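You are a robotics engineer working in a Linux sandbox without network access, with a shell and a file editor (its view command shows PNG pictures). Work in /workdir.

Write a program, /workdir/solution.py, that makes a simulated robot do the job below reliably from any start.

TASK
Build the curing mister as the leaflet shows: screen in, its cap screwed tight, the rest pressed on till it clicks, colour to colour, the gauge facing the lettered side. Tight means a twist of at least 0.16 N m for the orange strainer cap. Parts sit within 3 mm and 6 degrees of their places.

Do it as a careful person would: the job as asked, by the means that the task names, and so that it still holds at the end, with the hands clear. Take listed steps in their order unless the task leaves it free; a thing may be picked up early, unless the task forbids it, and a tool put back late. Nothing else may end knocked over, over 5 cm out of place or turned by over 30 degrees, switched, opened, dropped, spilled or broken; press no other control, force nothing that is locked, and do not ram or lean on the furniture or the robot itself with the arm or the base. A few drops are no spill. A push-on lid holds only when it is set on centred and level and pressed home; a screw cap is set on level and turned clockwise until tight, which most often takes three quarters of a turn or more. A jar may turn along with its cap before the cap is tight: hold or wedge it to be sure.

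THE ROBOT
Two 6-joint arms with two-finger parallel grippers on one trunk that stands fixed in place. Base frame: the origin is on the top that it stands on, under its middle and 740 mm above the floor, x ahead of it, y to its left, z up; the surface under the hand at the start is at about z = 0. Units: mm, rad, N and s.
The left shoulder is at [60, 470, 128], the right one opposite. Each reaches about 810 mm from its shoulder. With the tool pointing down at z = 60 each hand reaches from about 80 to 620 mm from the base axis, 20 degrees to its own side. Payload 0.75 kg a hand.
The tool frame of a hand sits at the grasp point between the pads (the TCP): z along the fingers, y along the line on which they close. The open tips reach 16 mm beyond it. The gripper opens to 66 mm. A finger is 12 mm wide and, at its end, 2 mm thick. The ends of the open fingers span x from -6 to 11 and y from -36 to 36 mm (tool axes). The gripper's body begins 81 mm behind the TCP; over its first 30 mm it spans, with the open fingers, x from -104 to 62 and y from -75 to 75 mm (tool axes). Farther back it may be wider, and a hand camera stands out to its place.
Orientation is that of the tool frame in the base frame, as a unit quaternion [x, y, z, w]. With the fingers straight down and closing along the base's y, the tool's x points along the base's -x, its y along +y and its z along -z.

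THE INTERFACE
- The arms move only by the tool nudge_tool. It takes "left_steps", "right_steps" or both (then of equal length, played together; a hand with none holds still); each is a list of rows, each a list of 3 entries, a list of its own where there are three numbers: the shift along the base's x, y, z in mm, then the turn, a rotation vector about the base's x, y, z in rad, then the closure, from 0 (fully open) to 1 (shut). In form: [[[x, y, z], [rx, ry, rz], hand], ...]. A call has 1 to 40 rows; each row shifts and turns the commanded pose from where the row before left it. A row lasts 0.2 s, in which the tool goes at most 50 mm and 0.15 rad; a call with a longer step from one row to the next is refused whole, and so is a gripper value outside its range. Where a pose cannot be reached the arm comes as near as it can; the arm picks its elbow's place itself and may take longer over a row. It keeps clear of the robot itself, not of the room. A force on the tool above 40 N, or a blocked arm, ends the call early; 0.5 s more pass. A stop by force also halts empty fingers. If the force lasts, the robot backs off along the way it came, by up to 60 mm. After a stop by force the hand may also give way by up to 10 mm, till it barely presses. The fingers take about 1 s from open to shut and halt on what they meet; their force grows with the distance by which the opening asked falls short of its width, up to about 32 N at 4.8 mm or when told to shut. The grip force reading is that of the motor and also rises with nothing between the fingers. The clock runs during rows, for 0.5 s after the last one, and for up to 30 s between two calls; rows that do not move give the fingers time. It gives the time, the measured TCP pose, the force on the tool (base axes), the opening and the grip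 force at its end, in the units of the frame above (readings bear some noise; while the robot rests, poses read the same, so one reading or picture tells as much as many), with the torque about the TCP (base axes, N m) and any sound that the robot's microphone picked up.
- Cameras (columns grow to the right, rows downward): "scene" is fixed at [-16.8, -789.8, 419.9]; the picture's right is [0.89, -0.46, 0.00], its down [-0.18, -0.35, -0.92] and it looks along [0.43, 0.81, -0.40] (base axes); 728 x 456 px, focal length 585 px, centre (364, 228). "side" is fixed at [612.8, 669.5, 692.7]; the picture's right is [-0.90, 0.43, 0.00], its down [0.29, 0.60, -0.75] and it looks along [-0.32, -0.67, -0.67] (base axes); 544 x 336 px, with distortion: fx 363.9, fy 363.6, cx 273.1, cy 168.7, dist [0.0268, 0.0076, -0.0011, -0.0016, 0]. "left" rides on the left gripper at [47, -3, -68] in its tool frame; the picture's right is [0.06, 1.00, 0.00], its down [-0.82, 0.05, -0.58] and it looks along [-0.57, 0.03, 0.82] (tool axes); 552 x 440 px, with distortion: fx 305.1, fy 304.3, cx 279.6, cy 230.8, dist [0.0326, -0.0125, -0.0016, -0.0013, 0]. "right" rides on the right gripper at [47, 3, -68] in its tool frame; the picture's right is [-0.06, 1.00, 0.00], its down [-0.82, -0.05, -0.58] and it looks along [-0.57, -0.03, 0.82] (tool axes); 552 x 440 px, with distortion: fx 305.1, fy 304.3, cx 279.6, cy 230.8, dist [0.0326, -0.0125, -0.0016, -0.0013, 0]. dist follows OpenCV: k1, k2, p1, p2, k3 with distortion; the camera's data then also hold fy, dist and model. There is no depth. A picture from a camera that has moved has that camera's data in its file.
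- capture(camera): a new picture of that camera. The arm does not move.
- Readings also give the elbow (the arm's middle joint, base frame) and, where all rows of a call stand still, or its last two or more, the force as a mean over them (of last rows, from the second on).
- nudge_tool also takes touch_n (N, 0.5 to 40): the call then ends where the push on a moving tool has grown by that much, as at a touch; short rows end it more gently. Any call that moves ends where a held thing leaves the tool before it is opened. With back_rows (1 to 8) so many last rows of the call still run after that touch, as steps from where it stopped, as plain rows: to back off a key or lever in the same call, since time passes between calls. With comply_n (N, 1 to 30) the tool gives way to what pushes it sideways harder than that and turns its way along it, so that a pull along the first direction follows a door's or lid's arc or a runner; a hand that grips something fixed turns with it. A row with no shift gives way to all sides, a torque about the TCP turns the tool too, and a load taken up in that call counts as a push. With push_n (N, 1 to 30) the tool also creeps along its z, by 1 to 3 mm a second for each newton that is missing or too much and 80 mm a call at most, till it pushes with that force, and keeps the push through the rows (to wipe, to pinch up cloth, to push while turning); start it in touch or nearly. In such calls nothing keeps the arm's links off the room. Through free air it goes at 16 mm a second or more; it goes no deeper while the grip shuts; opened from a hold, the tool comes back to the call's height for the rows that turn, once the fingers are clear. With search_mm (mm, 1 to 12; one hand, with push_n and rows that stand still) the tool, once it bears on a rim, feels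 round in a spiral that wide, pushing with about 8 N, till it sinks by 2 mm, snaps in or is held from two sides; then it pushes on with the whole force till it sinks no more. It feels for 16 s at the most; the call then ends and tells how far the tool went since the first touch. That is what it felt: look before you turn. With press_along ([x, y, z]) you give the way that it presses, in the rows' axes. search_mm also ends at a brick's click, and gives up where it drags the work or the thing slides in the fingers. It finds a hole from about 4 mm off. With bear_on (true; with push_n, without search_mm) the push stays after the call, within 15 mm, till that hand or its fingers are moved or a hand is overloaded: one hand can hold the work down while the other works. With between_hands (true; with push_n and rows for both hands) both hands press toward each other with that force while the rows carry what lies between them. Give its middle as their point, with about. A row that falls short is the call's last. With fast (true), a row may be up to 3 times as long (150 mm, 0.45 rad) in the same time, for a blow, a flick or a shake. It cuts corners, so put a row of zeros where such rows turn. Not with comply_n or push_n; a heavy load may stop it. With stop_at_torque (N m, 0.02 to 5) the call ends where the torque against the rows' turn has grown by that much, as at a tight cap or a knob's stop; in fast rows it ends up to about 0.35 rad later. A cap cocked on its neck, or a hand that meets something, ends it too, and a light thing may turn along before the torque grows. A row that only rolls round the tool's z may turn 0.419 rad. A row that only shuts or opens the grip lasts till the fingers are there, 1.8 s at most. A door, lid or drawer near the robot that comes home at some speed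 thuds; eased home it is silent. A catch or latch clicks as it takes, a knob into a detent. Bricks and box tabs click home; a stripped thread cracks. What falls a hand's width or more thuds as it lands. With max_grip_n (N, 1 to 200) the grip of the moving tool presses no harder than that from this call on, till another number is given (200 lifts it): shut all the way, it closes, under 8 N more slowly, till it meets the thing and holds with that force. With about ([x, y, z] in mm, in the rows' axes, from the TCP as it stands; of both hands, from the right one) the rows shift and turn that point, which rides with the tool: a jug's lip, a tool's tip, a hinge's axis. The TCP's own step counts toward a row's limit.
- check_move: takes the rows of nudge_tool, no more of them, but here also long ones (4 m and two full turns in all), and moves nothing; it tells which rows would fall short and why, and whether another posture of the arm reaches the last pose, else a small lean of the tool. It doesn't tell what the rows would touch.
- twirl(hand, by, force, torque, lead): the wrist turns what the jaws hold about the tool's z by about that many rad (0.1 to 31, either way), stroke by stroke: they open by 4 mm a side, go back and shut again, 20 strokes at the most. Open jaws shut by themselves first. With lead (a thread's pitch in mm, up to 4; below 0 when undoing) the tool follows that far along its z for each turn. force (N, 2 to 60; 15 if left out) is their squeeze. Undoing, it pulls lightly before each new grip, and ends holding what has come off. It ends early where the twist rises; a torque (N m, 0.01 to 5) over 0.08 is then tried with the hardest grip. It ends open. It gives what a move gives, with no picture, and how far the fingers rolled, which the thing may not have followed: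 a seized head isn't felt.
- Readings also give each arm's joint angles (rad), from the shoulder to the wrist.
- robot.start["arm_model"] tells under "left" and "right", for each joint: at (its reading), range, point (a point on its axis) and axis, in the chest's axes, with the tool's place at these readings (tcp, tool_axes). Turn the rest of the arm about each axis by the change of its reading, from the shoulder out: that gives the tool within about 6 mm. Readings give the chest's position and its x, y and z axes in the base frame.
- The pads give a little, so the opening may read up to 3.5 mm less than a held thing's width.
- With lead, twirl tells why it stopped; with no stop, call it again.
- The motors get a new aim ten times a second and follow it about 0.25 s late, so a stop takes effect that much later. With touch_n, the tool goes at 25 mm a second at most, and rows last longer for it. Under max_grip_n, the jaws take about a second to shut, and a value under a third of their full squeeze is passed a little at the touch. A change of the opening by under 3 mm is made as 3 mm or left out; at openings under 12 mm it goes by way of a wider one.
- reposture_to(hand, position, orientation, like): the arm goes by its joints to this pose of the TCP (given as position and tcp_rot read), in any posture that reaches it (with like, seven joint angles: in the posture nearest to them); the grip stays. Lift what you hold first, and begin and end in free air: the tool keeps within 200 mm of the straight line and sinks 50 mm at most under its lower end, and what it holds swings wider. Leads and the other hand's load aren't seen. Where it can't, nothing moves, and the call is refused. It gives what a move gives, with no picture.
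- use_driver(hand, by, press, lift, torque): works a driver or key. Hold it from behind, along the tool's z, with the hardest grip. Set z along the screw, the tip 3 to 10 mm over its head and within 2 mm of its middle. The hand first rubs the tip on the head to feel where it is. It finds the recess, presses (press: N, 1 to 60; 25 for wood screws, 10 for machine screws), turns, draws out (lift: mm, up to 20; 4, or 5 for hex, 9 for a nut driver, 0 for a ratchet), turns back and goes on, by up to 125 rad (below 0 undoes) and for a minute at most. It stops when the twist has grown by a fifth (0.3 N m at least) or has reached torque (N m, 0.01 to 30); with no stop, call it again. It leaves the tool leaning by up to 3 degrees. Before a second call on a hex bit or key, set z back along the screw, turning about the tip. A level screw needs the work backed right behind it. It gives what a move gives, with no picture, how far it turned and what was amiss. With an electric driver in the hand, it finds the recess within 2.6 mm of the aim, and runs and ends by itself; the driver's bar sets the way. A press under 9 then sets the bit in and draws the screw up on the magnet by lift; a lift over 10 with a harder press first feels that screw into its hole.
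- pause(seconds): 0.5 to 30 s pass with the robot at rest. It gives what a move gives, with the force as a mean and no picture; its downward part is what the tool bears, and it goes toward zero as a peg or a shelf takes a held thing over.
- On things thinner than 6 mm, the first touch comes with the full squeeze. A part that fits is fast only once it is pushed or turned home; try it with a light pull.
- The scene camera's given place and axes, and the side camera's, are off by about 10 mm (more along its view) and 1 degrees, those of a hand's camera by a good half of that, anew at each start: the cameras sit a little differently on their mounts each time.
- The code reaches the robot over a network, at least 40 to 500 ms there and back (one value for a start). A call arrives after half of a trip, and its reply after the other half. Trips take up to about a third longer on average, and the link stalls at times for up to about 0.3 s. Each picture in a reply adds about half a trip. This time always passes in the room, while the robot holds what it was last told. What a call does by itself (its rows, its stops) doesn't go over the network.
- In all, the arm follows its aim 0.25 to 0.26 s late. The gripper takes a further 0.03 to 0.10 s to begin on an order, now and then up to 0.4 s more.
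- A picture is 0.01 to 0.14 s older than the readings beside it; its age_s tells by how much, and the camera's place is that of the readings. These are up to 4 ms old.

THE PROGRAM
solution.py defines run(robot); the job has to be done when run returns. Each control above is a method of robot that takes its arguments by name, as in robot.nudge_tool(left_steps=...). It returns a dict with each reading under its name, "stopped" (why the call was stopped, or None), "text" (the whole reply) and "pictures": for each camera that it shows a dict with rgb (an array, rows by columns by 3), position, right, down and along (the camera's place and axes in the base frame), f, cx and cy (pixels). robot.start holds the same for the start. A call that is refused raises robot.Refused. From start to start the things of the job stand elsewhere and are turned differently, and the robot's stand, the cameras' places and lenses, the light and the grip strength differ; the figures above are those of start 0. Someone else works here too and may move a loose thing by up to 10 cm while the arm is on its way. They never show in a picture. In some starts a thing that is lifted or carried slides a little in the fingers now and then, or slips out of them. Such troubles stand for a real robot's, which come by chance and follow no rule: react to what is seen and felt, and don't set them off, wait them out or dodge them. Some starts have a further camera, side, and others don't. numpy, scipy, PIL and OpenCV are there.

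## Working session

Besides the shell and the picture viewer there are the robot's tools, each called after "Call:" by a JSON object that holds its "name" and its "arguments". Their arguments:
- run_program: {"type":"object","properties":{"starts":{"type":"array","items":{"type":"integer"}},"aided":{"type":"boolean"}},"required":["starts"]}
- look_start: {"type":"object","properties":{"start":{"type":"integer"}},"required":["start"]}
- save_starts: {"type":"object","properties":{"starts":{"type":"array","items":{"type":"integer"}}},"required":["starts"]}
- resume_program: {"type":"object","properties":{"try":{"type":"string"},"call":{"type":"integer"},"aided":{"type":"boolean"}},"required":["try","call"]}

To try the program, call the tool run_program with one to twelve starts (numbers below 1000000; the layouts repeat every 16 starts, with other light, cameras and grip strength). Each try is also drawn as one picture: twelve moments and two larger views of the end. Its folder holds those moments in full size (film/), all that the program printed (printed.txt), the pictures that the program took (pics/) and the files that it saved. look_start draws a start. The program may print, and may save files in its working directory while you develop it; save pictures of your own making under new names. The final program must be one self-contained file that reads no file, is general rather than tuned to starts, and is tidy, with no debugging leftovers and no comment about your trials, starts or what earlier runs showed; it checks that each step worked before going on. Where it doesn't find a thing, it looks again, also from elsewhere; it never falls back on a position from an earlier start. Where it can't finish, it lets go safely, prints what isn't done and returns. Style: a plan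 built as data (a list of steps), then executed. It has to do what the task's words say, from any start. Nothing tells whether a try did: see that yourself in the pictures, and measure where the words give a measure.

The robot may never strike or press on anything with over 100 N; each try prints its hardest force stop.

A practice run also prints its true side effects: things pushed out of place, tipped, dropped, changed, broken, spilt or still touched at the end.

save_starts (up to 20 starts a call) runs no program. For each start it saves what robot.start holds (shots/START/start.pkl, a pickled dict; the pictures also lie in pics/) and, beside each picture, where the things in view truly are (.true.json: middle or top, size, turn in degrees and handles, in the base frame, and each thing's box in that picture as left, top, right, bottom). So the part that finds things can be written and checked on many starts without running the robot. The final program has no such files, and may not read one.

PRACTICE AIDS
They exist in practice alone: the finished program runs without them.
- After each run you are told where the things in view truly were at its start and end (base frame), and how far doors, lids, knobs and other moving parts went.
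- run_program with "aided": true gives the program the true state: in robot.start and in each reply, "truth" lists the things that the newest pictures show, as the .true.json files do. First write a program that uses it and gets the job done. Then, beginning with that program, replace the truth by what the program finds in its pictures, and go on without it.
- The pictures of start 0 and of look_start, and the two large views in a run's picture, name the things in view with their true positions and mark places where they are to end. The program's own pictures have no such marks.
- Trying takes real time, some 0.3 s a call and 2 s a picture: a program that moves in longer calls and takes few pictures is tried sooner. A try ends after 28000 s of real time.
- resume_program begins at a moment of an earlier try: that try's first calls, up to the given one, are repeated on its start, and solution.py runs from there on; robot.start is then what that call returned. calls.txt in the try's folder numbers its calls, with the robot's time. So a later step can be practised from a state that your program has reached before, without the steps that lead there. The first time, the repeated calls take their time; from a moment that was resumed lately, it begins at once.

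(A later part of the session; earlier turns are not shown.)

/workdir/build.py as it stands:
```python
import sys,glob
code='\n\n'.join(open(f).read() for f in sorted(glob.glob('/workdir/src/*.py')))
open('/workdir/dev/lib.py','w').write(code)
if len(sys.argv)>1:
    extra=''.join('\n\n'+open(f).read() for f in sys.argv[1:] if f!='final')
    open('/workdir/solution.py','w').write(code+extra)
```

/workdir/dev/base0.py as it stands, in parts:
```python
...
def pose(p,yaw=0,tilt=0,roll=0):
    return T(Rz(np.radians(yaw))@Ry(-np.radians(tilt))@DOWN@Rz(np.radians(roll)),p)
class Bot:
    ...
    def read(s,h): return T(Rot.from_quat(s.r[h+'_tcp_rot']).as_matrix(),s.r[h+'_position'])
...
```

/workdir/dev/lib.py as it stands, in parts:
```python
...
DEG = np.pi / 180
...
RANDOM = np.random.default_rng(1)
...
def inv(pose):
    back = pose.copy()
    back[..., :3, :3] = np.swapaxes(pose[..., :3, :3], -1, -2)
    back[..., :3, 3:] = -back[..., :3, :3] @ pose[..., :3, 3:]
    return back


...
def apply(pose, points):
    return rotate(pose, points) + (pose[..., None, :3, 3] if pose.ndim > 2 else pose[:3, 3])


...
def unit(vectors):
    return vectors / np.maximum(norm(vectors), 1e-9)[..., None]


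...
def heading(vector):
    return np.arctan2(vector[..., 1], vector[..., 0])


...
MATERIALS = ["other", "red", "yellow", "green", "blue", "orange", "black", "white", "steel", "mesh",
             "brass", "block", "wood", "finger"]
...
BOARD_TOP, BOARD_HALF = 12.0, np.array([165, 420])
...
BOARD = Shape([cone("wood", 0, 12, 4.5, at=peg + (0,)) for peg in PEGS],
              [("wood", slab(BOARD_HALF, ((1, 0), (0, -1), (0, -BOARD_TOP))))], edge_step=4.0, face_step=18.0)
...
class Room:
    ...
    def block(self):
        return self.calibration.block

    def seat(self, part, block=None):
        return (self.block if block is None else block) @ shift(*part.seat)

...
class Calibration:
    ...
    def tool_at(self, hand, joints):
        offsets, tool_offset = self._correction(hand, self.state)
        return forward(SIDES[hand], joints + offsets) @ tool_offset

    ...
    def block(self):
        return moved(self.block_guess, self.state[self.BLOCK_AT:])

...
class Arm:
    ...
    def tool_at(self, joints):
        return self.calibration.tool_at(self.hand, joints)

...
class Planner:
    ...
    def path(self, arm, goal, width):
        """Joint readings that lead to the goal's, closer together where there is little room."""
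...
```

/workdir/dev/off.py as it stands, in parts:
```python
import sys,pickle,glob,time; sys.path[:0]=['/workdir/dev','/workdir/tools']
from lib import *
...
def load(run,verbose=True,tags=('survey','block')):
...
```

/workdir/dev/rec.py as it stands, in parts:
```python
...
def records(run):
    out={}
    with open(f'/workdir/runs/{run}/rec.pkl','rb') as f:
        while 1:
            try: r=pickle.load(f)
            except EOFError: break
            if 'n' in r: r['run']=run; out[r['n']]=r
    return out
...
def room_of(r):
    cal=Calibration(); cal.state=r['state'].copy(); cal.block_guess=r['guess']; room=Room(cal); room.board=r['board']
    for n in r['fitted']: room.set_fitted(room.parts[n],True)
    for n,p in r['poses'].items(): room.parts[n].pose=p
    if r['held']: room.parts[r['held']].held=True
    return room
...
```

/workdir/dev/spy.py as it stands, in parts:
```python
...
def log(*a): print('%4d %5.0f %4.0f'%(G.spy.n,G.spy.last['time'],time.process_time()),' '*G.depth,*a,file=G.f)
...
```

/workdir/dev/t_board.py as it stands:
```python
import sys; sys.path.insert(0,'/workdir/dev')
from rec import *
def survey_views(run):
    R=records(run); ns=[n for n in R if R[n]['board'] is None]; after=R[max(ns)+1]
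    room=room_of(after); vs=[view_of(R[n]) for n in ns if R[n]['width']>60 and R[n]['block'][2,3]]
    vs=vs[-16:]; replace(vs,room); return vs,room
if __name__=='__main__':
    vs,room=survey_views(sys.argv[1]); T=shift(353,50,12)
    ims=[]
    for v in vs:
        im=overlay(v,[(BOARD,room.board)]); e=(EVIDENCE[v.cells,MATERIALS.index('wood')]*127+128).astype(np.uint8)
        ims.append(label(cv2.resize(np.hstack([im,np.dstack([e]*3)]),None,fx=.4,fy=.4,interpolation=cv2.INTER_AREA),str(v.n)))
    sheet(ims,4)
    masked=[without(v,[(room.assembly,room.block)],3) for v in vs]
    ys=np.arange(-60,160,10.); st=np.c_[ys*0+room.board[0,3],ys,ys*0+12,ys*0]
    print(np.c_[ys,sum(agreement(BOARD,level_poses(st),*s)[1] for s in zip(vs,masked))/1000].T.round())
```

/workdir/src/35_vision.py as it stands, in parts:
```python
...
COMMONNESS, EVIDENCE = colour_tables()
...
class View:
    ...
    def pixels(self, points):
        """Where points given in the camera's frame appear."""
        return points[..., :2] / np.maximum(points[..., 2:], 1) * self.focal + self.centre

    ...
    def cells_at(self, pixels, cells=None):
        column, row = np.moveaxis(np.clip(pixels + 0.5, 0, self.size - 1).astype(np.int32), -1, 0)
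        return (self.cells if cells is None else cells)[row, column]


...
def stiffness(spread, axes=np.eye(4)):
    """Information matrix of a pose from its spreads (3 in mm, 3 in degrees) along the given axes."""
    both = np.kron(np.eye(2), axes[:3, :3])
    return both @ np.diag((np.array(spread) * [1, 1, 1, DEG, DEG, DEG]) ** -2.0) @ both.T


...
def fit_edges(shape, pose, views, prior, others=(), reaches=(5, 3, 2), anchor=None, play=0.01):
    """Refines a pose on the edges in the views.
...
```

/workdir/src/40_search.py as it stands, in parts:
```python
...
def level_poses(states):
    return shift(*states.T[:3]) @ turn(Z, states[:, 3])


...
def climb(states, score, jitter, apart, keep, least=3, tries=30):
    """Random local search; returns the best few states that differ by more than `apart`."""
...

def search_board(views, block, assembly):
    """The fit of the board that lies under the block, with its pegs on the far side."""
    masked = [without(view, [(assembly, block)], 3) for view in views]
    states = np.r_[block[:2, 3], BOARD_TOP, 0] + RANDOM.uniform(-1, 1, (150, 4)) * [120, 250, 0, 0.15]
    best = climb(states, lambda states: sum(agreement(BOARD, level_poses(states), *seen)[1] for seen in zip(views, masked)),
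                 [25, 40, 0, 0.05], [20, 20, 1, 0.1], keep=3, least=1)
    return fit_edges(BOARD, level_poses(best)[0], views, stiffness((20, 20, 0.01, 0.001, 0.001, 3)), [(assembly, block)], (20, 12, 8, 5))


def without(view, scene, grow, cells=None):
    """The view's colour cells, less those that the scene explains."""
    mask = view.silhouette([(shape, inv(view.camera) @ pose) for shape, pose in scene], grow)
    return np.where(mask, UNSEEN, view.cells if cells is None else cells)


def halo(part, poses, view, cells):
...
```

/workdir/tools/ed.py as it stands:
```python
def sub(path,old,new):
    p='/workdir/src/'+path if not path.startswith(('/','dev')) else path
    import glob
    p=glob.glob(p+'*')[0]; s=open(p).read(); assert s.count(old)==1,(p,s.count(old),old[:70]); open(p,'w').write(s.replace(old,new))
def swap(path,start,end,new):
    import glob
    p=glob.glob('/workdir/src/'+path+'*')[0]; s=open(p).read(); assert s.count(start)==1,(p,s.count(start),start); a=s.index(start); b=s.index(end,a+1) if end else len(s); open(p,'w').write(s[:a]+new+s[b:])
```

View /workdir/view/m.png

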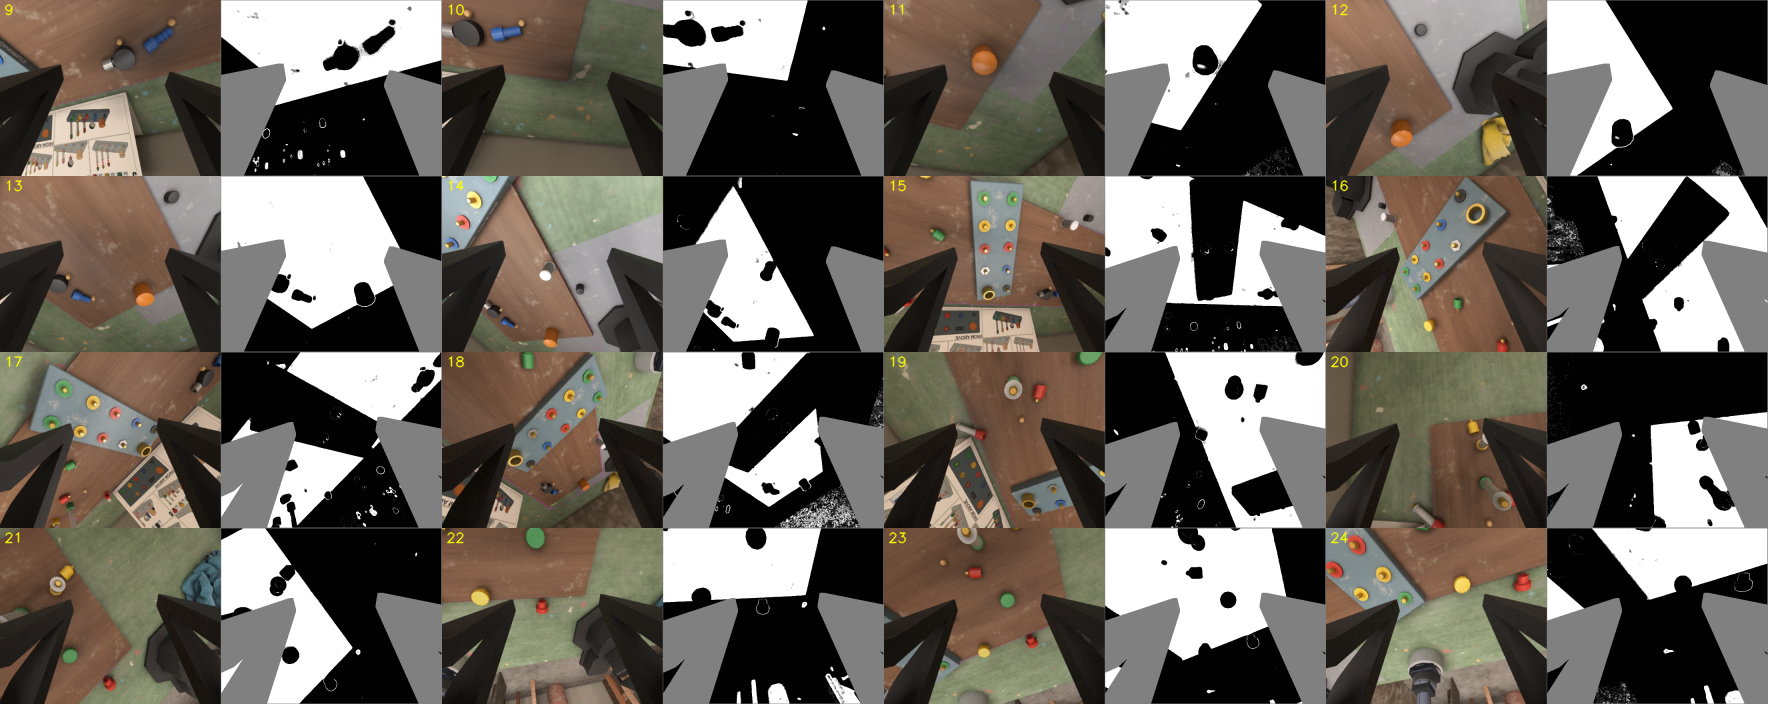

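```bash
cd /workdir && cat > /tmp/e.py <<'E'
import sys; sys.path.insert(0,'/workdir/tools')
from ed import *
swap('40','def search_board','def without','''def search_board(views, block, assembly):
    """The fit of the board that lies under the block, with its pegs on the far side."""
    def wood_within(states):
        return np.array([wood @ (abs(apply(inv(pose), points)[:, :2]) < BOARD_HALF).all(1) for pose in level_poses(states)])

    points = block[:3, 3] * [1, 1, 0] + RANDOM.uniform([-350, -650, BOARD_TOP], [350, 650, BOARD_TOP], (15000, 3))
    cells = [view.cells_at(view.pixels(apply(inv(view.camera), points)), without(view, [(assembly, block)], 3)) for view in views]
    wood = EVIDENCE[cells, MATERIALS.index("wood")].sum(0).clip(-1, 1)
    states = np.r_[block[:2, 3], BOARD_TOP, 0] + RANDOM.uniform(-1, 1, (150, 4)) * [120, 200, 0, 0.1]
    for spread in (1.0, 0.3):
        states = climb(states, wood_within, spread * np.array([25, 40, 0, 0.05]), [5, 5, 1, 0.02], keep=3, least=1)
    return fit_edges(BOARD, level_poses(states)[0], views, stiffness((20, 20, 0.01, 0.001, 0.001, 3)), [(assembly, block)], (12, 8, 5))


''')
E
python3 /tmp/e.py && python3 build.py && cat > /tmp/a.py <<'E'
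import sys; sys.path.insert(0,'/workdir/dev')
from t_board import *
for s in range(32,40):
    vs,room=survey_views('018_start%d'%s); t=time.time()
    f=search_board(vs,room.block,room.assembly); b=[r['truth']['mister block'] for r in records('018_start%d'%s).values() if 'mister block' in r['truth']][0]
    print(s,f.pose[:2,3],heading(f.pose[:,0])/DEG,f.support,f.count,'block err',room.block[:2,3]-b['centre'][:2],time.time()-t)
E
python3 /tmp/a.py
```

```text
32 [352.42  52.69] 0.6689680839266544 0.5383177570093458 1605 block err [-3.59  2.82] 0.8437666893005371
33 [360.83  51.61] 0.5179875529517837 0.7342657342657343 1430 block err [7.37 0.65] 0.8128163814544678
34 [350.97  48.42] -0.1552881994839013 0.3698539176626826 1506 block err [-2.46 -0.62] 0.8521919250488281
35 [347.64  50.26] 0.2324762714511968 0.5422222222222223 1575 block err [-8.04 -0.03] 0.8188540935516357
36 [355.26  47.46] -0.44140848233350033 0.7251461988304093 1539 block err [ 2.29 -2.27] 0.8257474899291992
37 [356.33  42.15] -0.0896324340058905 0.7557204700061843 1617 block err [1.75 2.17] 0.8571643829345703
38 [348.62  51.92] 0.28801150586449464 0.5930313588850175 1435 block err [-5.96  1.78] 0.8348383903503418
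39 [362.92  53.24] 0.286394550654275 0.7771387491013659 1391 block err [9.98 1.84] 0.8575935363769531
```

```bash
cd /workdir && for s in 33 34; do echo == $s; grep -n -B7 -A3 "SETBACK\|!! stopped s" runs/018_start$s/log.txt | grep -v "push over" | cut -c1-165 | awk 'NR<400' | sed 's/^[0-9]*[-:] *//' > /tmp/o$s.txt; wc -l /tmp/o$s.txt; done; cat /tmp/o33.txt
```

```text
== 33
48 /tmp/o33.txt
== 34
95 /tmp/o34.txt
82   183   15     take_in> #31 True sup 0.84 n 315 chi 1 moved [-0.1 -0.1  0.1  0. ]
82   183   15    fit_on_seat> #31 [-0.  -0.2 -2.2 -0.4  0.2 -0. ]
82   183   15   sits_right> True err [ 5.3  1.3 -0.1] tilt 0/0 TRUE off [ 2. -0.  0.] tilt 0 yaw 42 blk [356.0, 97.0] -70.0
82   183   15  drop_in> DONE screen
82   183   15  screw_on strainer cap
82   183   15   inspect strainer cap
87   195   16    locate> #33 strainer cap 0.95 err [ 5.5  0.1 -1.1] tilt 91/90
87   195   17    SETBACK in route no grip leads to the seat
87   195   17  recover 
89   199   17  screw_on strainer cap
89   199   18    SETBACK in route no grip leads to the seat
89   199   18  recover 
91   203   18  screw_on strainer cap
91   203   18    SETBACK in route no grip leads to the seat
91   203   18  recover 
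93   206   18  screw_on strainer cap
93   206   19    SETBACK in route no grip leads to the seat
93   206   19  recover 
95   209   19  press_on green riser
95   209   19   inspect green riser
100   222   20    locate> #35 green riser 0.83 err [11.2  1.7 -0.1] tilt 0/0
100   222   20   route> right lean 34 r 10 cost 1.9 spot None
100   222   20   pick green riser
101   224   20    SETBACK in pick no clear way
101   224   20  recover 
103   227   20  press_on yellow riser
103   227   20   inspect yellow riser
-
392   845   40    wiggle_to> over [-0.2 -2.6 13. ] entry 10.5 F [4.8, -0.1, 15.5] T [0.28, 0.34, -0.25] w 38.0
393   850   40    wiggle_to> over [ 1.5 -3.7 12.9] entry 10.5 F [-4.7, 3.5, 14.4] T [-0.06, 0.17, 0.01] w 37.8
395   851   40    find_in_hand> #93 sup 0.90 n 122 change [-0.4  0.3 -0.5 -0.4 -0.8 -0.2] y 0.1 w 37.8 err [ 7.5  2.  -0.4] tilt 1/5
395   851   40    take_in> #93 True sup 0.88 n 414 chi 0 moved [ 0.  -0.   0.1  0. ]
400   858   40    settle> True [ 0.2 -0.   0.2]
401   863   40    wiggle_to> over [ 1.7 -2.1 13. ] entry 10.5 F [14.4, -6.7, 15.8] T [0.01, -0.01, 0.11] w 37.8
402   867   40    wiggle_to> over [ 1.2 -3.9 12.7] entry 10.5 F [16.6, -8.2, 17.5] T [-0.04, 0.51, -0.15] w 37.8
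402   867   40    SETBACK in lower_onto it does not go in
402   867   40  recover 
405   872   40   put_aside 
405   872   40    set_down [124.31 225.26   0.  ]
-
536  1151   48    take_in> #121 True sup 0.78 n 562 chi 1 moved [ 0.1  0.1 -0.2  0. ]
539  1155   48    settle> True [ 0.4 -0.3 -1.4]
540  1160   48    wiggle_to> over [-0.2  1.5 11.7] entry 10.5 F [5.7, 9.8, 15.8] T [-0.38, 0.26, -0.01] w 27.2
541  1165   48    wiggle_to> over [-1.3  1.2  5.8] entry 10.5 F [0.5, 0.4, 5.5] T [-0.1, 0.17, -0.03] w 27.2
541  1165   48   press_home lean 21 q2 1.01
544  1169   48    !! stopped stopped in row 2 (right hand): the force on the tool passed its limit at 40 N (the readings are from after the stop); the commanded
544  1169   48   press_home> True
544  1169   48   let_go F [-3.0, -5.7, -3.8] T [0.36, -0.06, 0.04] w 27.2
```

```bash
cd /workdir && grep -l "search_mm" runs/*/solution.py dev/*.py | head; grep -h -A1 "search_mm" runs/*/calls.txt | cut -c1-300 | head -10; echo; grep -n "find_in_hand\|wiggle_to\|press_on \|it does not go in\|route>" runs/018_start34/log.txt | sed -n '/^1[5-8][0-9]:/p' | cut -c1-170
```

```text
runs/009_start10/solution.py
runs/009_start13/solution.py
dev/exp5.py

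152: 369   808   53    find_in_hand> #76 sup 0.89 n 178 change [-0.5 -0.  -0.3  0.2  0.1 -0.2] y -0.0 w 19.5 err [-3.3  0.8  4.2] tilt 0/1
154: 372   820   53    find_in_hand> #77 sup 0.76 n 172 change [-0.4 -0.   0.3 -0.  -2.5  0. ] y -0.1 w 19.5 err [-3.5 -2.6 -0. ] tilt 2/0
156: 374   823   54    find_in_hand> #78 sup 0.79 n 177 change [ 0.6 -0.1 -1.4  0.1  1.6 -0. ] y -0.1 w 19.5 err [-3.1 -2.7  1.7] tilt 1/2
159: 378   832   54    wiggle_to> over [-2.5 -3.6 12.9] entry 10.5 F [1.3, -1.1, 13.1] T [-0.31, 0.22, -0.06] w 19.5
160: 379   837   54    wiggle_to> over [-2.4 -4.5 13.1] entry 10.5 F [0.9, 4.2, 14.2] T [-0.41, 0.08, -0.03] w 19.5
161: 381   839   54    find_in_hand> #79 sup 0.76 n 176 change [ 0.1 -0.  -0.1  0.1  1.2 -0.1] y -0.2 w 19.5 err [-3.  -2.9  0.8] tilt 1/2
164: 386   850   54    wiggle_to> over [-1.5 -3.8 12.8] entry 10.5 F [3.6, 9.0, 13.0] T [-0.42, 0.13, -0.05] w 19.2
165: 387   854   54    wiggle_to> over [-2.  -4.2 12.8] entry 10.5 F [0.6, 6.7, 14.0] T [-0.45, 0.08, 0.01] w 19.2
166: 389   856   54    find_in_hand> #80 sup 0.75 n 172 change [ 0.3 -0.  -0.8 -0.1  2.3  0. ] y -0.2 w 19.2 err [-3.  -2.6  1.1] tilt 3/3
169: 393   865   54    wiggle_to> over [-0.4 -2.9 12.8] entry 10.5 F [0.8, 3.4, 13.3] T [-0.38, -0.01, 0.0] w 18.9
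170: 394   870   54    wiggle_to> over [-0.1 -3.1 12.6] entry 10.5 F [2.5, 6.1, 14.6] T [-0.45, 0.23, -0.09] w 18.9
171: 396   871   54    find_in_hand> #81 sup 0.78 n 172 change [ 0.   0.1 -0.5 -0.2  0.9  0.2] y -0.1 w 18.9 err [-3.7 -3.1  1.2] tilt 1/2
174: 399   879   54    wiggle_to> over [-3.1 -1.8 13.2] entry 10.5 F [-2.8, -4.2, 11.2] T [-0.04, -0.05, -0.01] w 18.9
175: 400   884   54    wiggle_to> over [-3.4 -2.1 13.1] entry 10.5 F [-1.2, -3.3, 14.2] T [-0.48, 0.06, 0.03] w 18.9
176: 402   885   54    find_in_hand> #82 sup 0.85 n 166 change [-0.8  0.   1.5 -0.1 -1.8  0.1] y -0.1 w 18.9 err [-3.3 -3.6  0.6] tilt 2/1
179: 404   892   55    wiggle_to> over [-0.1 -4.3 12.3] entry 10.5 F [-1.8, -5.7, 6.9] T [-0.39, 0.04, -0.02] w 18.9
180: 405   897   55    wiggle_to> over [-0.2 -6.  12.4] entry 10.5 F [-4.8, -10.9, 7.3] T [-0.07, -0.06, 0.02] w 18.9
181: 407   898   55    find_in_hand> #83 sup 0.76 n 173 change [ 0.7 -0.  -1.5  0.   1.6 -0. ] y -0.1 w 18.9 err [-3.3 -3.   1.1] tilt 2/3
184: 412   909   55    wiggle_to> over [-1.7 -2.5 13.2] entry 10.5 F [-0.7, -1.2, 13.6] T [-0.48, 0.11, 0.03] w 18.9
185: 413   914   55    wiggle_to> over [-2.7 -3.1 13.2] entry 10.5 F [0.8, 4.2, 13.6] T [-0.5, 0.09, 0.02] w 18.9
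186: 413   914   55    SETBACK in lower_onto it does not go in
```

```bash
cd /workdir && cat > tools/inserts.py <<'E'
import re,sys,glob
rows=[]
for d in sorted(sum([glob.glob('/workdir/runs/'+a+'*') for a in sys.argv[1:]],[])):
    try: L=open(d+'/log.txt').read().split('\n')
    except: continue
    part=None; cur=None
    for l in L:
        m=re.search(r'(?:press_on|drop_in|screw_on) (.*)',l)
        if m and 'SETBACK' not in l: part=m.group(1)
        m=re.search(r'route> (\S+) lean (\S+) r (\S+)',l)
        if m: g=m.groups()
        if re.search(r'lower_onto $',l): cur=[part.split()[-1],part,d.split('/')[-1][-2:],g,0,'',[]]; rows.append(cur)
        if 'settle>' in l and cur: st=1
        if 'wiggle_to>' in l and cur:
            cur[4]+=1
        if 'SETBACK in lower_onto' in l and cur: cur[5]=l.split('lower_onto')[1][:22]
import itertools
for k,grp in itertools.groupby(sorted(rows,key=lambda r:r[:3]),lambda r:r[0]):
    print(k+':',' '.join('%s%s%s/%s=%d%s'%(r[2],r[1][0],r[3][0][0].upper(),r[3][1],r[4],'!'+r[5].strip()[:9] if r[5] else '') for r in grp))
E
python3 tools/inserts.py 018
```

```text
cap: 32dL/24=1 33dL/12=1 34dL/12=1 35dL/24=1 36dR/0=6 37dL/24=1 38dL/24=1 39dL/0=1 32sL/24=1 34sL/24=1 35sL/-24=7 36sL/34=1 37sL/-34=0!no clear  37sL/0=1 38sL/12=2 39sL/-24=4
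gauge: 32gL/0=1 33gL/-44=12!it does n 33gL/12=1 36gL/-44=3 37gL/-44=1 38gL/12=1 39gL/-64=1
knob: 32gL/12=1 33gR/12=4 34gR/34=0!no clear  34gL/34=1 35gL/12=3 36gL/12=1 37gR/54=5 38gR/12=2 39gR/34=1 32rL/12=3 33rR/24=4 34rL/24=3 35rL/12=1 36rR/34=5 37rR/24=1 39rR/24=2 32yL/44=4 33yR/12=1 34yL/44=1 35yL/24=1 36yL/24=1 37yR/44=3 38yR/0=1 39yL/24=1
nozzle: 32gR/44=4 33gR/-34=10 34gR/-34=2 35gR/-64=2 36gR/54=0!the block 36gL/12=1 37gL/0=5 38gR/0=3 39gR/54=0!the block 39gL/44=0!the block 39gL/34=1 32rR/64=4 33rR/-44=3 34rR/64=4 35rR/-44=2 36rR/-44=2 37rR/-64=2 39rR/64=2 32yR/44=2 33yR/-54=4 34yR/-44=12!it does n 34yR/-34=12!it does n 34yL/0=2 36yR/-64=7 37yR/44=2 39yL/-44=4
riser: 32gR/34=1 33gR/34=1 34gR/34=12!it does n 34gR/34=1 35gR/34=1 36gR/44=9 37gL/44=1 38gR/34=1 39gR/54=5 32rR/44=1 33rR/-54=3 34rR/44=1 35rR/-34=1 36rR/44=3 37rR/44=1 38rR/-34=0!no clear  38rR/0=2!it does n 38rR/-34=0!no clear  38rR/0=2!it has sh 39rR/-34=7 32yR/34=1 33yR/34=1 34yR/34=5 35yR/34=1 36yR/34=8!it has sh 36yL/34=1 37yR/44=5 38yR/34=1 39yR/44=1
screen: 32sL/0=0!the block 32sL/0=1 33sL/0=2 34sL/-34=1 35sL/12=1 36sL/-34=0!no clear  36sL/34=1 37sL/0=1 38sL/12=1 39sL/0=1
tail: 32hL/-44=2 33hL/-44=1 34hL/-44=0!it has sh 34hL/-34=1 35hL/-44=2 36hR/-44=1 37hL/12=1 38hL/-34=1 39hL/-44=1 39hL/-44=1 39hL/-44=1 39hL/-44=1 39hL/-44=1 39hL/-44=1 39hL/-44=5
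```

```bash
cd /workdir && grep -n -B3 -A6 "search_mm" dev/exp5.py | cut -c1-220; grep -h -i -A1 "search\|felt\|spiral" runs/009_start1[03]/printed.txt | cut -c1-420 | head -30; sed -n 150,186p runs/018_start34/log.txt | grep "settle\|take_in" | cut -c1-120
```

```text
26-            A=inv(cal.block)@a.tool@G; state(a,msg); print('     rel',A[:3,3]-[x,y,WASHER],'axis',A[:2,2]/DEG)
27-        rel('before')
28-        if how=='search':
29:            a.send([a.aim]*3,push_n=20,search_mm=4,press_along=[0,0,-1]); print(a.reply['text']); rel('searched')
30-        elif how=='plain':
31-            for k in range(14):
32-                a.send([inverse(a.side,shift(z=-4)@forward(a.side,a.aim))]); rel('down%d'%k)
33-                if 'click' in a.reply['text'] or a.reply['stopped']: print(a.reply['text']); break
34-        else:
35-            a.straight(goal(9),2); rel('entered'); base=a.aim.copy()
===== green knob search
found green knob [[ 160.2  -226.82   14.36]] [ 159. -230.   14.] tilt 0.8380062264581561 0.9162303664921466
--
searched t 79.2 tool [ 417.92 -106.97   74.07] F [-6.0, -6.5, -5.9] T [0.31, -0.48, -0.01] w 26.9 g 32.7 stop stopped in row 3 (right hand): it sank and bears again, or is held from two sides; the commanded pose is now the measured one {'the right tool went since the first touch': [0.3, 0.6, -1.4], 'heard': 'snap', 'stopped in row 3 (right hand)': 'it sank and bears again, or is held from two sides; the commanded pos
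     rel [-1.47  3.2  -2.46] axis [ 1.14 -1.9 ]
--
===== green knob search
found green knob [[ 263.52 -318.73   25.26]] [ 257. -318.   26.] tilt 1.1868212810468521 0.9521276595744681
--
searched t 89.3 tool [469.5  -71.81  66.24] F [7.6, 8.8, 15.2] T [-0.21, 0.23, -0.03] w 27.3 g 33.3 stop None {'the right tool went since the first touch': [3.2, -1.2, -0.6]}
     rel [4.59 2.81 0.17] axis [-0.75 -1.71]
 361   797   53    settle> True [0.5 0.3 0.6]
 366   804   53    settle> False [-1.1 -1.6 -2.3]
 372   820   54    take_in> #77 True sup 0.82 n 410 chi 10 moved [-0.4 -0.2 -0.1  0.1]
 374   823   54    take_in> #78 True sup 0.91 n 235 chi 3 moved [ 0.4  0.1  0.4 -0.1]
 377   828   54    settle> True [ 0.5 -0.2  0.3]
 381   839   54    take_in> #79 True sup 0.87 n 260 chi 4 moved [ 0.3  0.1  0.1 -0. ]
 385   845   54    settle> True [0.  0.5 0.1]
 389   856   54    take_in> #80 True sup 0.88 n 242 chi 2 moved [ 0.2  0.   0.1 -0. ]
 392   860   54    settle> True [ 0.2 -0.1  0.5]
 396   871   54    take_in> #81 True sup 0.81 n 283 chi 2 moved [ 0.1 -0.1 -0.3 -0. ]
 398   875   54    settle> True [-0.5 -0.2  1.3]
 402   885   55    take_in> #82 True sup 0.84 n 300 chi 2 moved [ 0.1  0.   0.3 -0. ]
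 403   887   55    settle> True [ 0.1 -0.1  0.7]
 407   898   55    take_in> #83 True sup 0.86 n 262 chi 1 moved [0.  0.1 0.1 0. ]
 411   904   55    settle> True [-0.2  0.6  0.2]
```

```bash
cd /workdir && cat > dev/t_ins.py <<'E'
import sys; sys.path.insert(0,'/workdir/dev')
from rec import *
def allrec(run):
    with open(f'/workdir/runs/{run}/rec.pkl','rb') as f:
        while 1:
            try: yield pickle.load(f)
            except EOFError: break
rows=[]
for run in sorted(r.split('/')[-1] for a in sys.argv[1:] for r in glob.glob('/workdir/runs/'+a+'*')):
    last=None; prev=None
    for r in allrec(run):
        if 'n' in r: last=r; prev=None; continue
        if r['by'] in('wiggle_to','press_home') and last['held']:
            room=room_of(last); p=room.parts[last['held']]
            def rel(q):
                T=inv(room.seat(p))@room.calibration.tool_at(r['move'],q); o=(T@last['grasp'])[:3,3]
                y=unit(T[:3,1]*[1,1,0]); x=np.cross(y,[0,0,-1.]); return np.array([o@x,o@y,o[2]-p.entry]),np.degrees(np.arctan2(T[:3,2]@x,-T[2,2]))
            if r['by']=='wiggle_to' and prev!='wiggle_to': rows.append(dict(run=run[-2:],part=p.name,hand=r['move'],start=rel(r['q0'])[0],lean=rel(r['q0'])[1],end=rel(r['q'])[0],n=last['n'],q=r['q0']))
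            elif r['by']=='wiggle_to': rows[-1]['end2']=rel(r['q'])[0]
            elif prev=='wiggle_to': rows[-1]['in']=rel(r['q'])[0]
            prev=r['by']
rows=[r for r in rows if r['part'] not in('screen','strainer cap')]
if __name__=='__main__':
  for r in sorted(rows,key=lambda r:(r['part'].split()[-1],r['lean'])):
    if 'in' in r: print(r['run'],'%-13s'%r['part'],r['hand'][0],'%4.0f'%r['lean'],r['start'].round(1),r['end'].round(1),r['in'].round(1))
E
python3 dev/t_ins.py 018
```

```text
32 drain cap     l  -22 [-0.3 -0.3 -0.1] [-0.8  0.  -5.2] [ -0.9  -0.  -10.7]
37 drain cap     l  -22 [-2.1 -0.9  3.4] [-0.  -0.1 -7. ] [-0.2 -0.5 -9.8]
38 drain cap     l  -21 [0.3 0.3 1.1] [-0.2  0.2 -6.4] [ -0.4   0.2 -10.3]
35 drain cap     l  -21 [0.3 0.3 1.5] [-0.4  0.3 -4.9] [ -0.6   0.4 -10.2]
34 drain cap     l  -10 [0.6 0.3 2.5] [ 0.4  0.2 -6.8] [ 0.4  0.2 -9.8]
33 drain cap     l   -8 [-0.1 -0.5  2.6] [-0.6  0.3 -6.1] [ -1.    0.8 -10.2]
39 drain cap     l    2 [ 0.2 -0.4 -0.4] [ 0.7 -0.5 -6.8] [ 0.7 -0.4 -9.7]
36 drain cap     r    2 [-0.3 -0.1  1.5] [-0.7 -0.5  0.3] [ -0.9   1.4 -10.7]
33 gauge         l  -12 [-0.4  0.7 -0. ] [-0.7  0.6 -5.9] [-0.8  0.9 -9.5]
38 gauge         l  -11 [-0.   0.4  3. ] [ 1.  0. -8.] [ 1.1  0.  -9. ]
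32 gauge         l    5 [-2.8 -0.6  1.7] [-2.5 -0.5 -4.9] [-1.7 -0.5 -6.1]
37 gauge         l   44 [-0.3  0.1  2.7] [-1.   0.3 -7.5] [-0.7  0.1 -7.8]
36 gauge         l   46 [ 1.6 -0.1  2.6] [ 0.2 -1.8 -8. ] [ 0.3 -1.5 -9.5]
39 gauge         l   65 [-0.2  0.   1.9] [-0.8 -0.3 -7. ] [-1.  -0.7 -8.6]
37 green knob    r  -52 [0.4 0.6 3.8] [ 1.   1.7 -7.8] [ 1.   1.5 -9.5]
34 yellow knob   l  -43 [ 0.1 -0.5  2.5] [-2.9 -1.4 -9.2] [ -2.6  -1.  -10.5]
37 yellow knob   r  -41 [ 0.7 -0.7  1.3] [-0.4  1.  -6.9] [ 0.1  1.3 -9.9]
32 yellow knob   l  -41 [ 0.3 -0.1  2.6] [-0.6  0.2  0.2] [ -2.    1.3 -11.1]
36 red knob      r  -33 [0.  0.1 0.7] [ -1.1   1.9 -10. ] [ -1.3   1.6 -11.3]
39 green knob    r  -33 [0.7 0.4 2. ] [-0.7  1.5 -4.1] [-0.2  1.3 -9.7]
34 green knob    l  -32 [ 0.5 -0.1  2.5] [-1.3 -0.1 -5.5] [ -1.5   0.7 -10.3]
34 red knob      l  -23 [-0.4 -0.3  3.3] [-1.6 -1.2 -5.4] [-1.5 -0.8 -9.7]
39 red knob      r  -22 [-0.8 -0.2  3.5] [-1.   0.   0.8] [ -1.1   0.7 -10. ]
39 yellow knob   l  -22 [ 0.  -0.1  3.4] [-1.4 -0.  -6. ] [-1.3 -0.1 -9.6]
37 red knob      r  -21 [ 0.  -0.1  3.8] [-1.   1.1 -5.8] [ -1.    1.  -10.6]
33 red knob      r  -20 [-0.3 -0.5  1. ] [-1.6 -0.8  1.1] [ -2.3   0.4 -10.1]
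35 yellow knob   l  -20 [0.5 0.5 1.9] [-1.6  0.4 -5.8] [ -1.7   0.5 -10.1]
36 yellow knob   l  -20 [ 0.9 -0.3  2.2] [-0.8 -1.1 -5.2] [-0.7 -1.1 -9.6]
38 green knob    r  -11 [-0.4  0.   0.6] [-0.4  0.4  0.4] [ -0.8  -0.3 -10.3]
36 green knob    l  -11 [-0.3  0.1  2.4] [-1.3 -1.  -6.6] [ -1.   -0.7 -10.1]
35 green knob    l  -11 [-1.3  0.1  1.9] [-1.8  0.3 -6.7] [ -1.6   0.2 -10.1]
35 red knob      l  -10 [-0.8  0.2  1.3] [-1.3  0.6 -6. ] [ -1.3   0.6 -10.4]
33 yellow knob   r  -10 [-0.3  0.9  1.6] [-1.6  0.5 -7.3] [ -2.3   0.5 -11.2]
32 green knob    l  -10 [-1.9 -0.5  1.2] [-1.9 -0.1 -7.3] [-1.8 -0.4 -9.9]
32 red knob      l  -10 [-0.   0.7  2.8] [-0.9  1.3 -5.7] [ -1.2   1.2 -10.4]
33 green knob    r   -8 [-0.2 -0.3  2.8] [-1.   0.2  1.1] [ -2.8   0.8 -10.3]
38 yellow knob   r   -3 [-1.5 -0.2  2.2] [-2.2 -1.5 -9.4] [ -1.6  -1.2 -11.8]
32 red nozzle    r  -66 [0.2 0.4 1. ] [-0.8  0.5 -1.8] [-1.2  0.2 -4.6]
39 red nozzle    r  -65 [-0.4  0.3  3.6] [-0.3  0.3 -3.5] [-0.2  0.1 -8.5]
34 red nozzle    r  -64 [-0.3 -0.5  2.2] [-0.6  0.4 -1.8] [-0.3  0.6 -5.1]
32 green nozzle  r  -45 [ 0.5 -0.8  1. ] [-1.   0.2 -2.8] [-1.   0.2 -4.6]
37 yellow nozzle r  -43 [0.2 0.5 2.3] [-1.3  0.8 -3.7] [-1.6  0.6 -4.8]
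32 yellow nozzle r  -42 [ 0.3 -0.1  2.1] [-1.6  0.7 -3. ] [-2.1  0.3 -5.2]
39 green nozzle  l  -33 [0.1 0.1 1.7] [-0.2 -0.3 -4. ] [ 0.2 -0.1 -5.3]
36 green nozzle  l  -11 [-0.3 -0.4  2.8] [-0.6  0.2 -6. ] [-0.1  0.4 -9.3]
34 yellow nozzle l    1 [0.2 0.2 3.2] [ 0.4 -0.7 -1.7] [ 0.5 -1.  -9.6]
38 green nozzle  r    2 [ 0.  -0.1  2.9] [-1.4  0.6 -4.8] [-1.5  0.4 -8.8]
37 green nozzle  l    2 [0.1 0.2 2.3] [ 0.9 -0.2 -5. ] [ 0.7 -0.2 -8.7]
34 green nozzle  r   30 [-0.3  0.1  3.1] [ 0.6  1.4 -4. ] [ 0.4  1.6 -5.9]
33 green nozzle  r   30 [0.  0.5 1.7] [ 0.1 -1.8 -3.5] [ 0.8 -1.8 -5.6]
35 red nozzle    r   44 [ 0.1 -0.2  0.8] [ 0.9 -1.2 -3. ] [ 0.7 -1.2 -5.9]
33 red nozzle    r   44 [ 0.3 -0.3  0.1] [-1.2 -1.5 -5. ] [-1.  -1.6 -5.6]
36 red nozzle    r   44 [-0.2 -0.4  2.6] [ 0.5  1.2 -3.2] [ 0.3  1.1 -6.3]
39 yellow nozzle l   47 [ 1.7 -0.1  3.3] [ 2.   0.3 -2.7] [ 2.5  0.2 -4.6]
33 yellow nozzle r   53 [-1.1 -0.2  4.1] [-2.4  0.2  0.6] [-2.7 -1.2 -9.2]
35 green nozzle  r   63 [0.4 0.3 2.8] [ 1.6 -0.4 -3.3] [ 1.5 -0.1 -7.8]
37 red nozzle    r   64 [-0.2 -0.2  2.3] [-0.1  1.5 -2.5] [-0.5  1.8 -9.9]
36 yellow nozzle r   65 [0.1 0.4 3.3] [ 0.6  0.8 -4.2] [ 0.5  0.7 -5.2]
39 green riser   r  -54 [ 3.7 -0.9  2.8] [ 3.7  1.  -7.9] [ 3.8  1.  -8.1]
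37 yellow riser  r  -48 [-1.   0.7  2.1] [-0.4  0.9 -6.5] [ 0.2  0.5 -8.7]
36 green riser   r  -45 [1.  0.1 1.8] [ 1.1  0.7 -6.9] [ 1.4  1.  -8.6]
37 green riser   l  -44 [-0.7 -0.4 -0.9] [-0.5 -0.3 -8.8] [ -0.5  -0.2 -10. ]
36 red riser     r  -44 [ 0.5 -1.8  4.8] [ 0.6  0.6 -7.3] [ 0.9  0.3 -8.7]
32 red riser     r  -42 [-0.6 -0.1  2.5] [-2.3  0.7 -5.2] [-2.2  0.7 -8.7]
34 red riser     r  -41 [0.4 0.8 0.9] [ 0.9  1.3 -7.8] [ 1.   1.2 -9.8]
37 red riser     r  -40 [-0.4  0.   3.4] [-0.5  1.1 -5.9] [-0.2  0.9 -8.9]
35 yellow riser  r  -36 [-0.1 -0.1  3. ] [-0.7  0.1 -4.4] [-1.2 -0.2 -7.4]
33 yellow riser  r  -36 [0.5 0.3 0.2] [ 0.1  0.5 -6.5] [ 0.3  0.4 -8.1]
38 yellow riser  r  -35 [-0.1  0.7  2.7] [-0.4 -1.3 -5.2] [-0.5 -1.9 -8.1]
34 yellow riser  r  -35 [1.  0.1 3.9] [ 2.8  0.2 -6.7] [ 3.3 -0.2 -7.7]
32 green riser   r  -35 [-0.9 -0.8  2.2] [ 0.   0.5 -7.3] [-0.2  0.3 -8.2]
36 yellow riser  l  -35 [ 0.3 -0.1  2.2] [-0.3  0.7 -6.5] [-0.5  0.3 -8.6]
33 green riser   r  -35 [ 0.  -0.6  1.9] [-0.   0.4 -6.3] [-0.   0.1 -8.1]
32 yellow riser  r  -35 [-0.3 -0.1  1.7] [-0.5  1.  -7.1] [-0.7  0.9 -8.2]
38 green riser   r  -34 [ 0.6 -0.3  2.8] [-0.9 -1.4 -6.8] [-0.5 -1.5 -8.3]
39 yellow riser  r  -34 [-2.3 -0.2  0.9] [-2.3  0.7 -5.6] [-2.3  0.6 -5.9]
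35 green riser   r  -32 [-1.2  0.2  1.8] [-1.7  0.2 -6.1] [-1.7  0.2 -8.5]
34 green riser   r  -32 [-0.5  0.8  3.6] [ 0.8 -0.3 -7. ] [ 1.3 -0.3 -9.4]
35 red riser     r   35 [-0.9 -0.1  1.6] [-1.4 -1.  -7.9] [-1.5 -0.9 -8.9]
39 red riser     r   45 [ 0.2 -0.3  3.4] [-0.2  0.4 -8.5] [ -0.8   0.6 -10.1]
33 red riser     r   54 [-0.2 -0.1  1.9] [-0.6 -1.1 -6. ] [-0.7 -1.2 -9.1]
37 hose tail     l   -8 [-0.4 -0.5  2.6] [ 0.4  0.1 -8.1] [ 0.4  0.1 -8.4]
34 hose tail     l   31 [-2.7 -1.   5.6] [-1.2 -1.3 -1. ] [-1.1 -1.  -7.7]
38 hose tail     l   33 [ 0.3 -0.3  3.2] [ 0.9  0.5 -4.1] [ 0.4  0.2 -9.1]
39 hose tail     l   34 [0.9 1.3 1.7] [ 2.5  0.2 -8.5] [ 2.4  0.3 -8.8]
39 hose tail     l   40 [-1.1 -0.4  2.2] [ 0.9 -0.6 -7. ] [ 0.9 -0.4 -9.3]
39 hose tail     l   42 [-0.6  0.7  2.8] [ 0.6 -0.2 -6.9] [ 0.5 -0.2 -9.4]
39 hose tail     l   42 [0.3 0.7 3. ] [ 0.9 -0.8 -6.6] [ 0.7 -0.6 -9.6]
39 hose tail     l   42 [-0.1  0.7  1.8] [ 0.5  0.3 -5.9] [ 0.1 -0.  -9.5]
39 hose tail     l   43 [-0.3  0.3  1.2] [ 0.3  0.2 -5.8] [ 0.4  0.1 -9.4]
36 hose tail     r   43 [-0.4 -0.8  1.3] [-0.1 -0.8 -6.1] [ -0.1  -0.6 -12.6]
33 hose tail     l   43 [2.4 0.1 2.7] [ 3.9  1.  -5.1] [ 3.3  1.2 -9.6]
39 hose tail     l   44 [0.8 0.5 2.5] [ 1.1  0.6 -5.2] [ 0.6  0.5 -9.8]
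32 hose tail     l   46 [ 0.6 -0.3  4. ] [-0.1 -2.9  0.1] [  1.2  -0.1 -10.7]
35 hose tail     l   47 [ 1.7 -0.3  6.5] [ 0.8 -1.   4.2] [ 0.9  0.4 -6.2]
```

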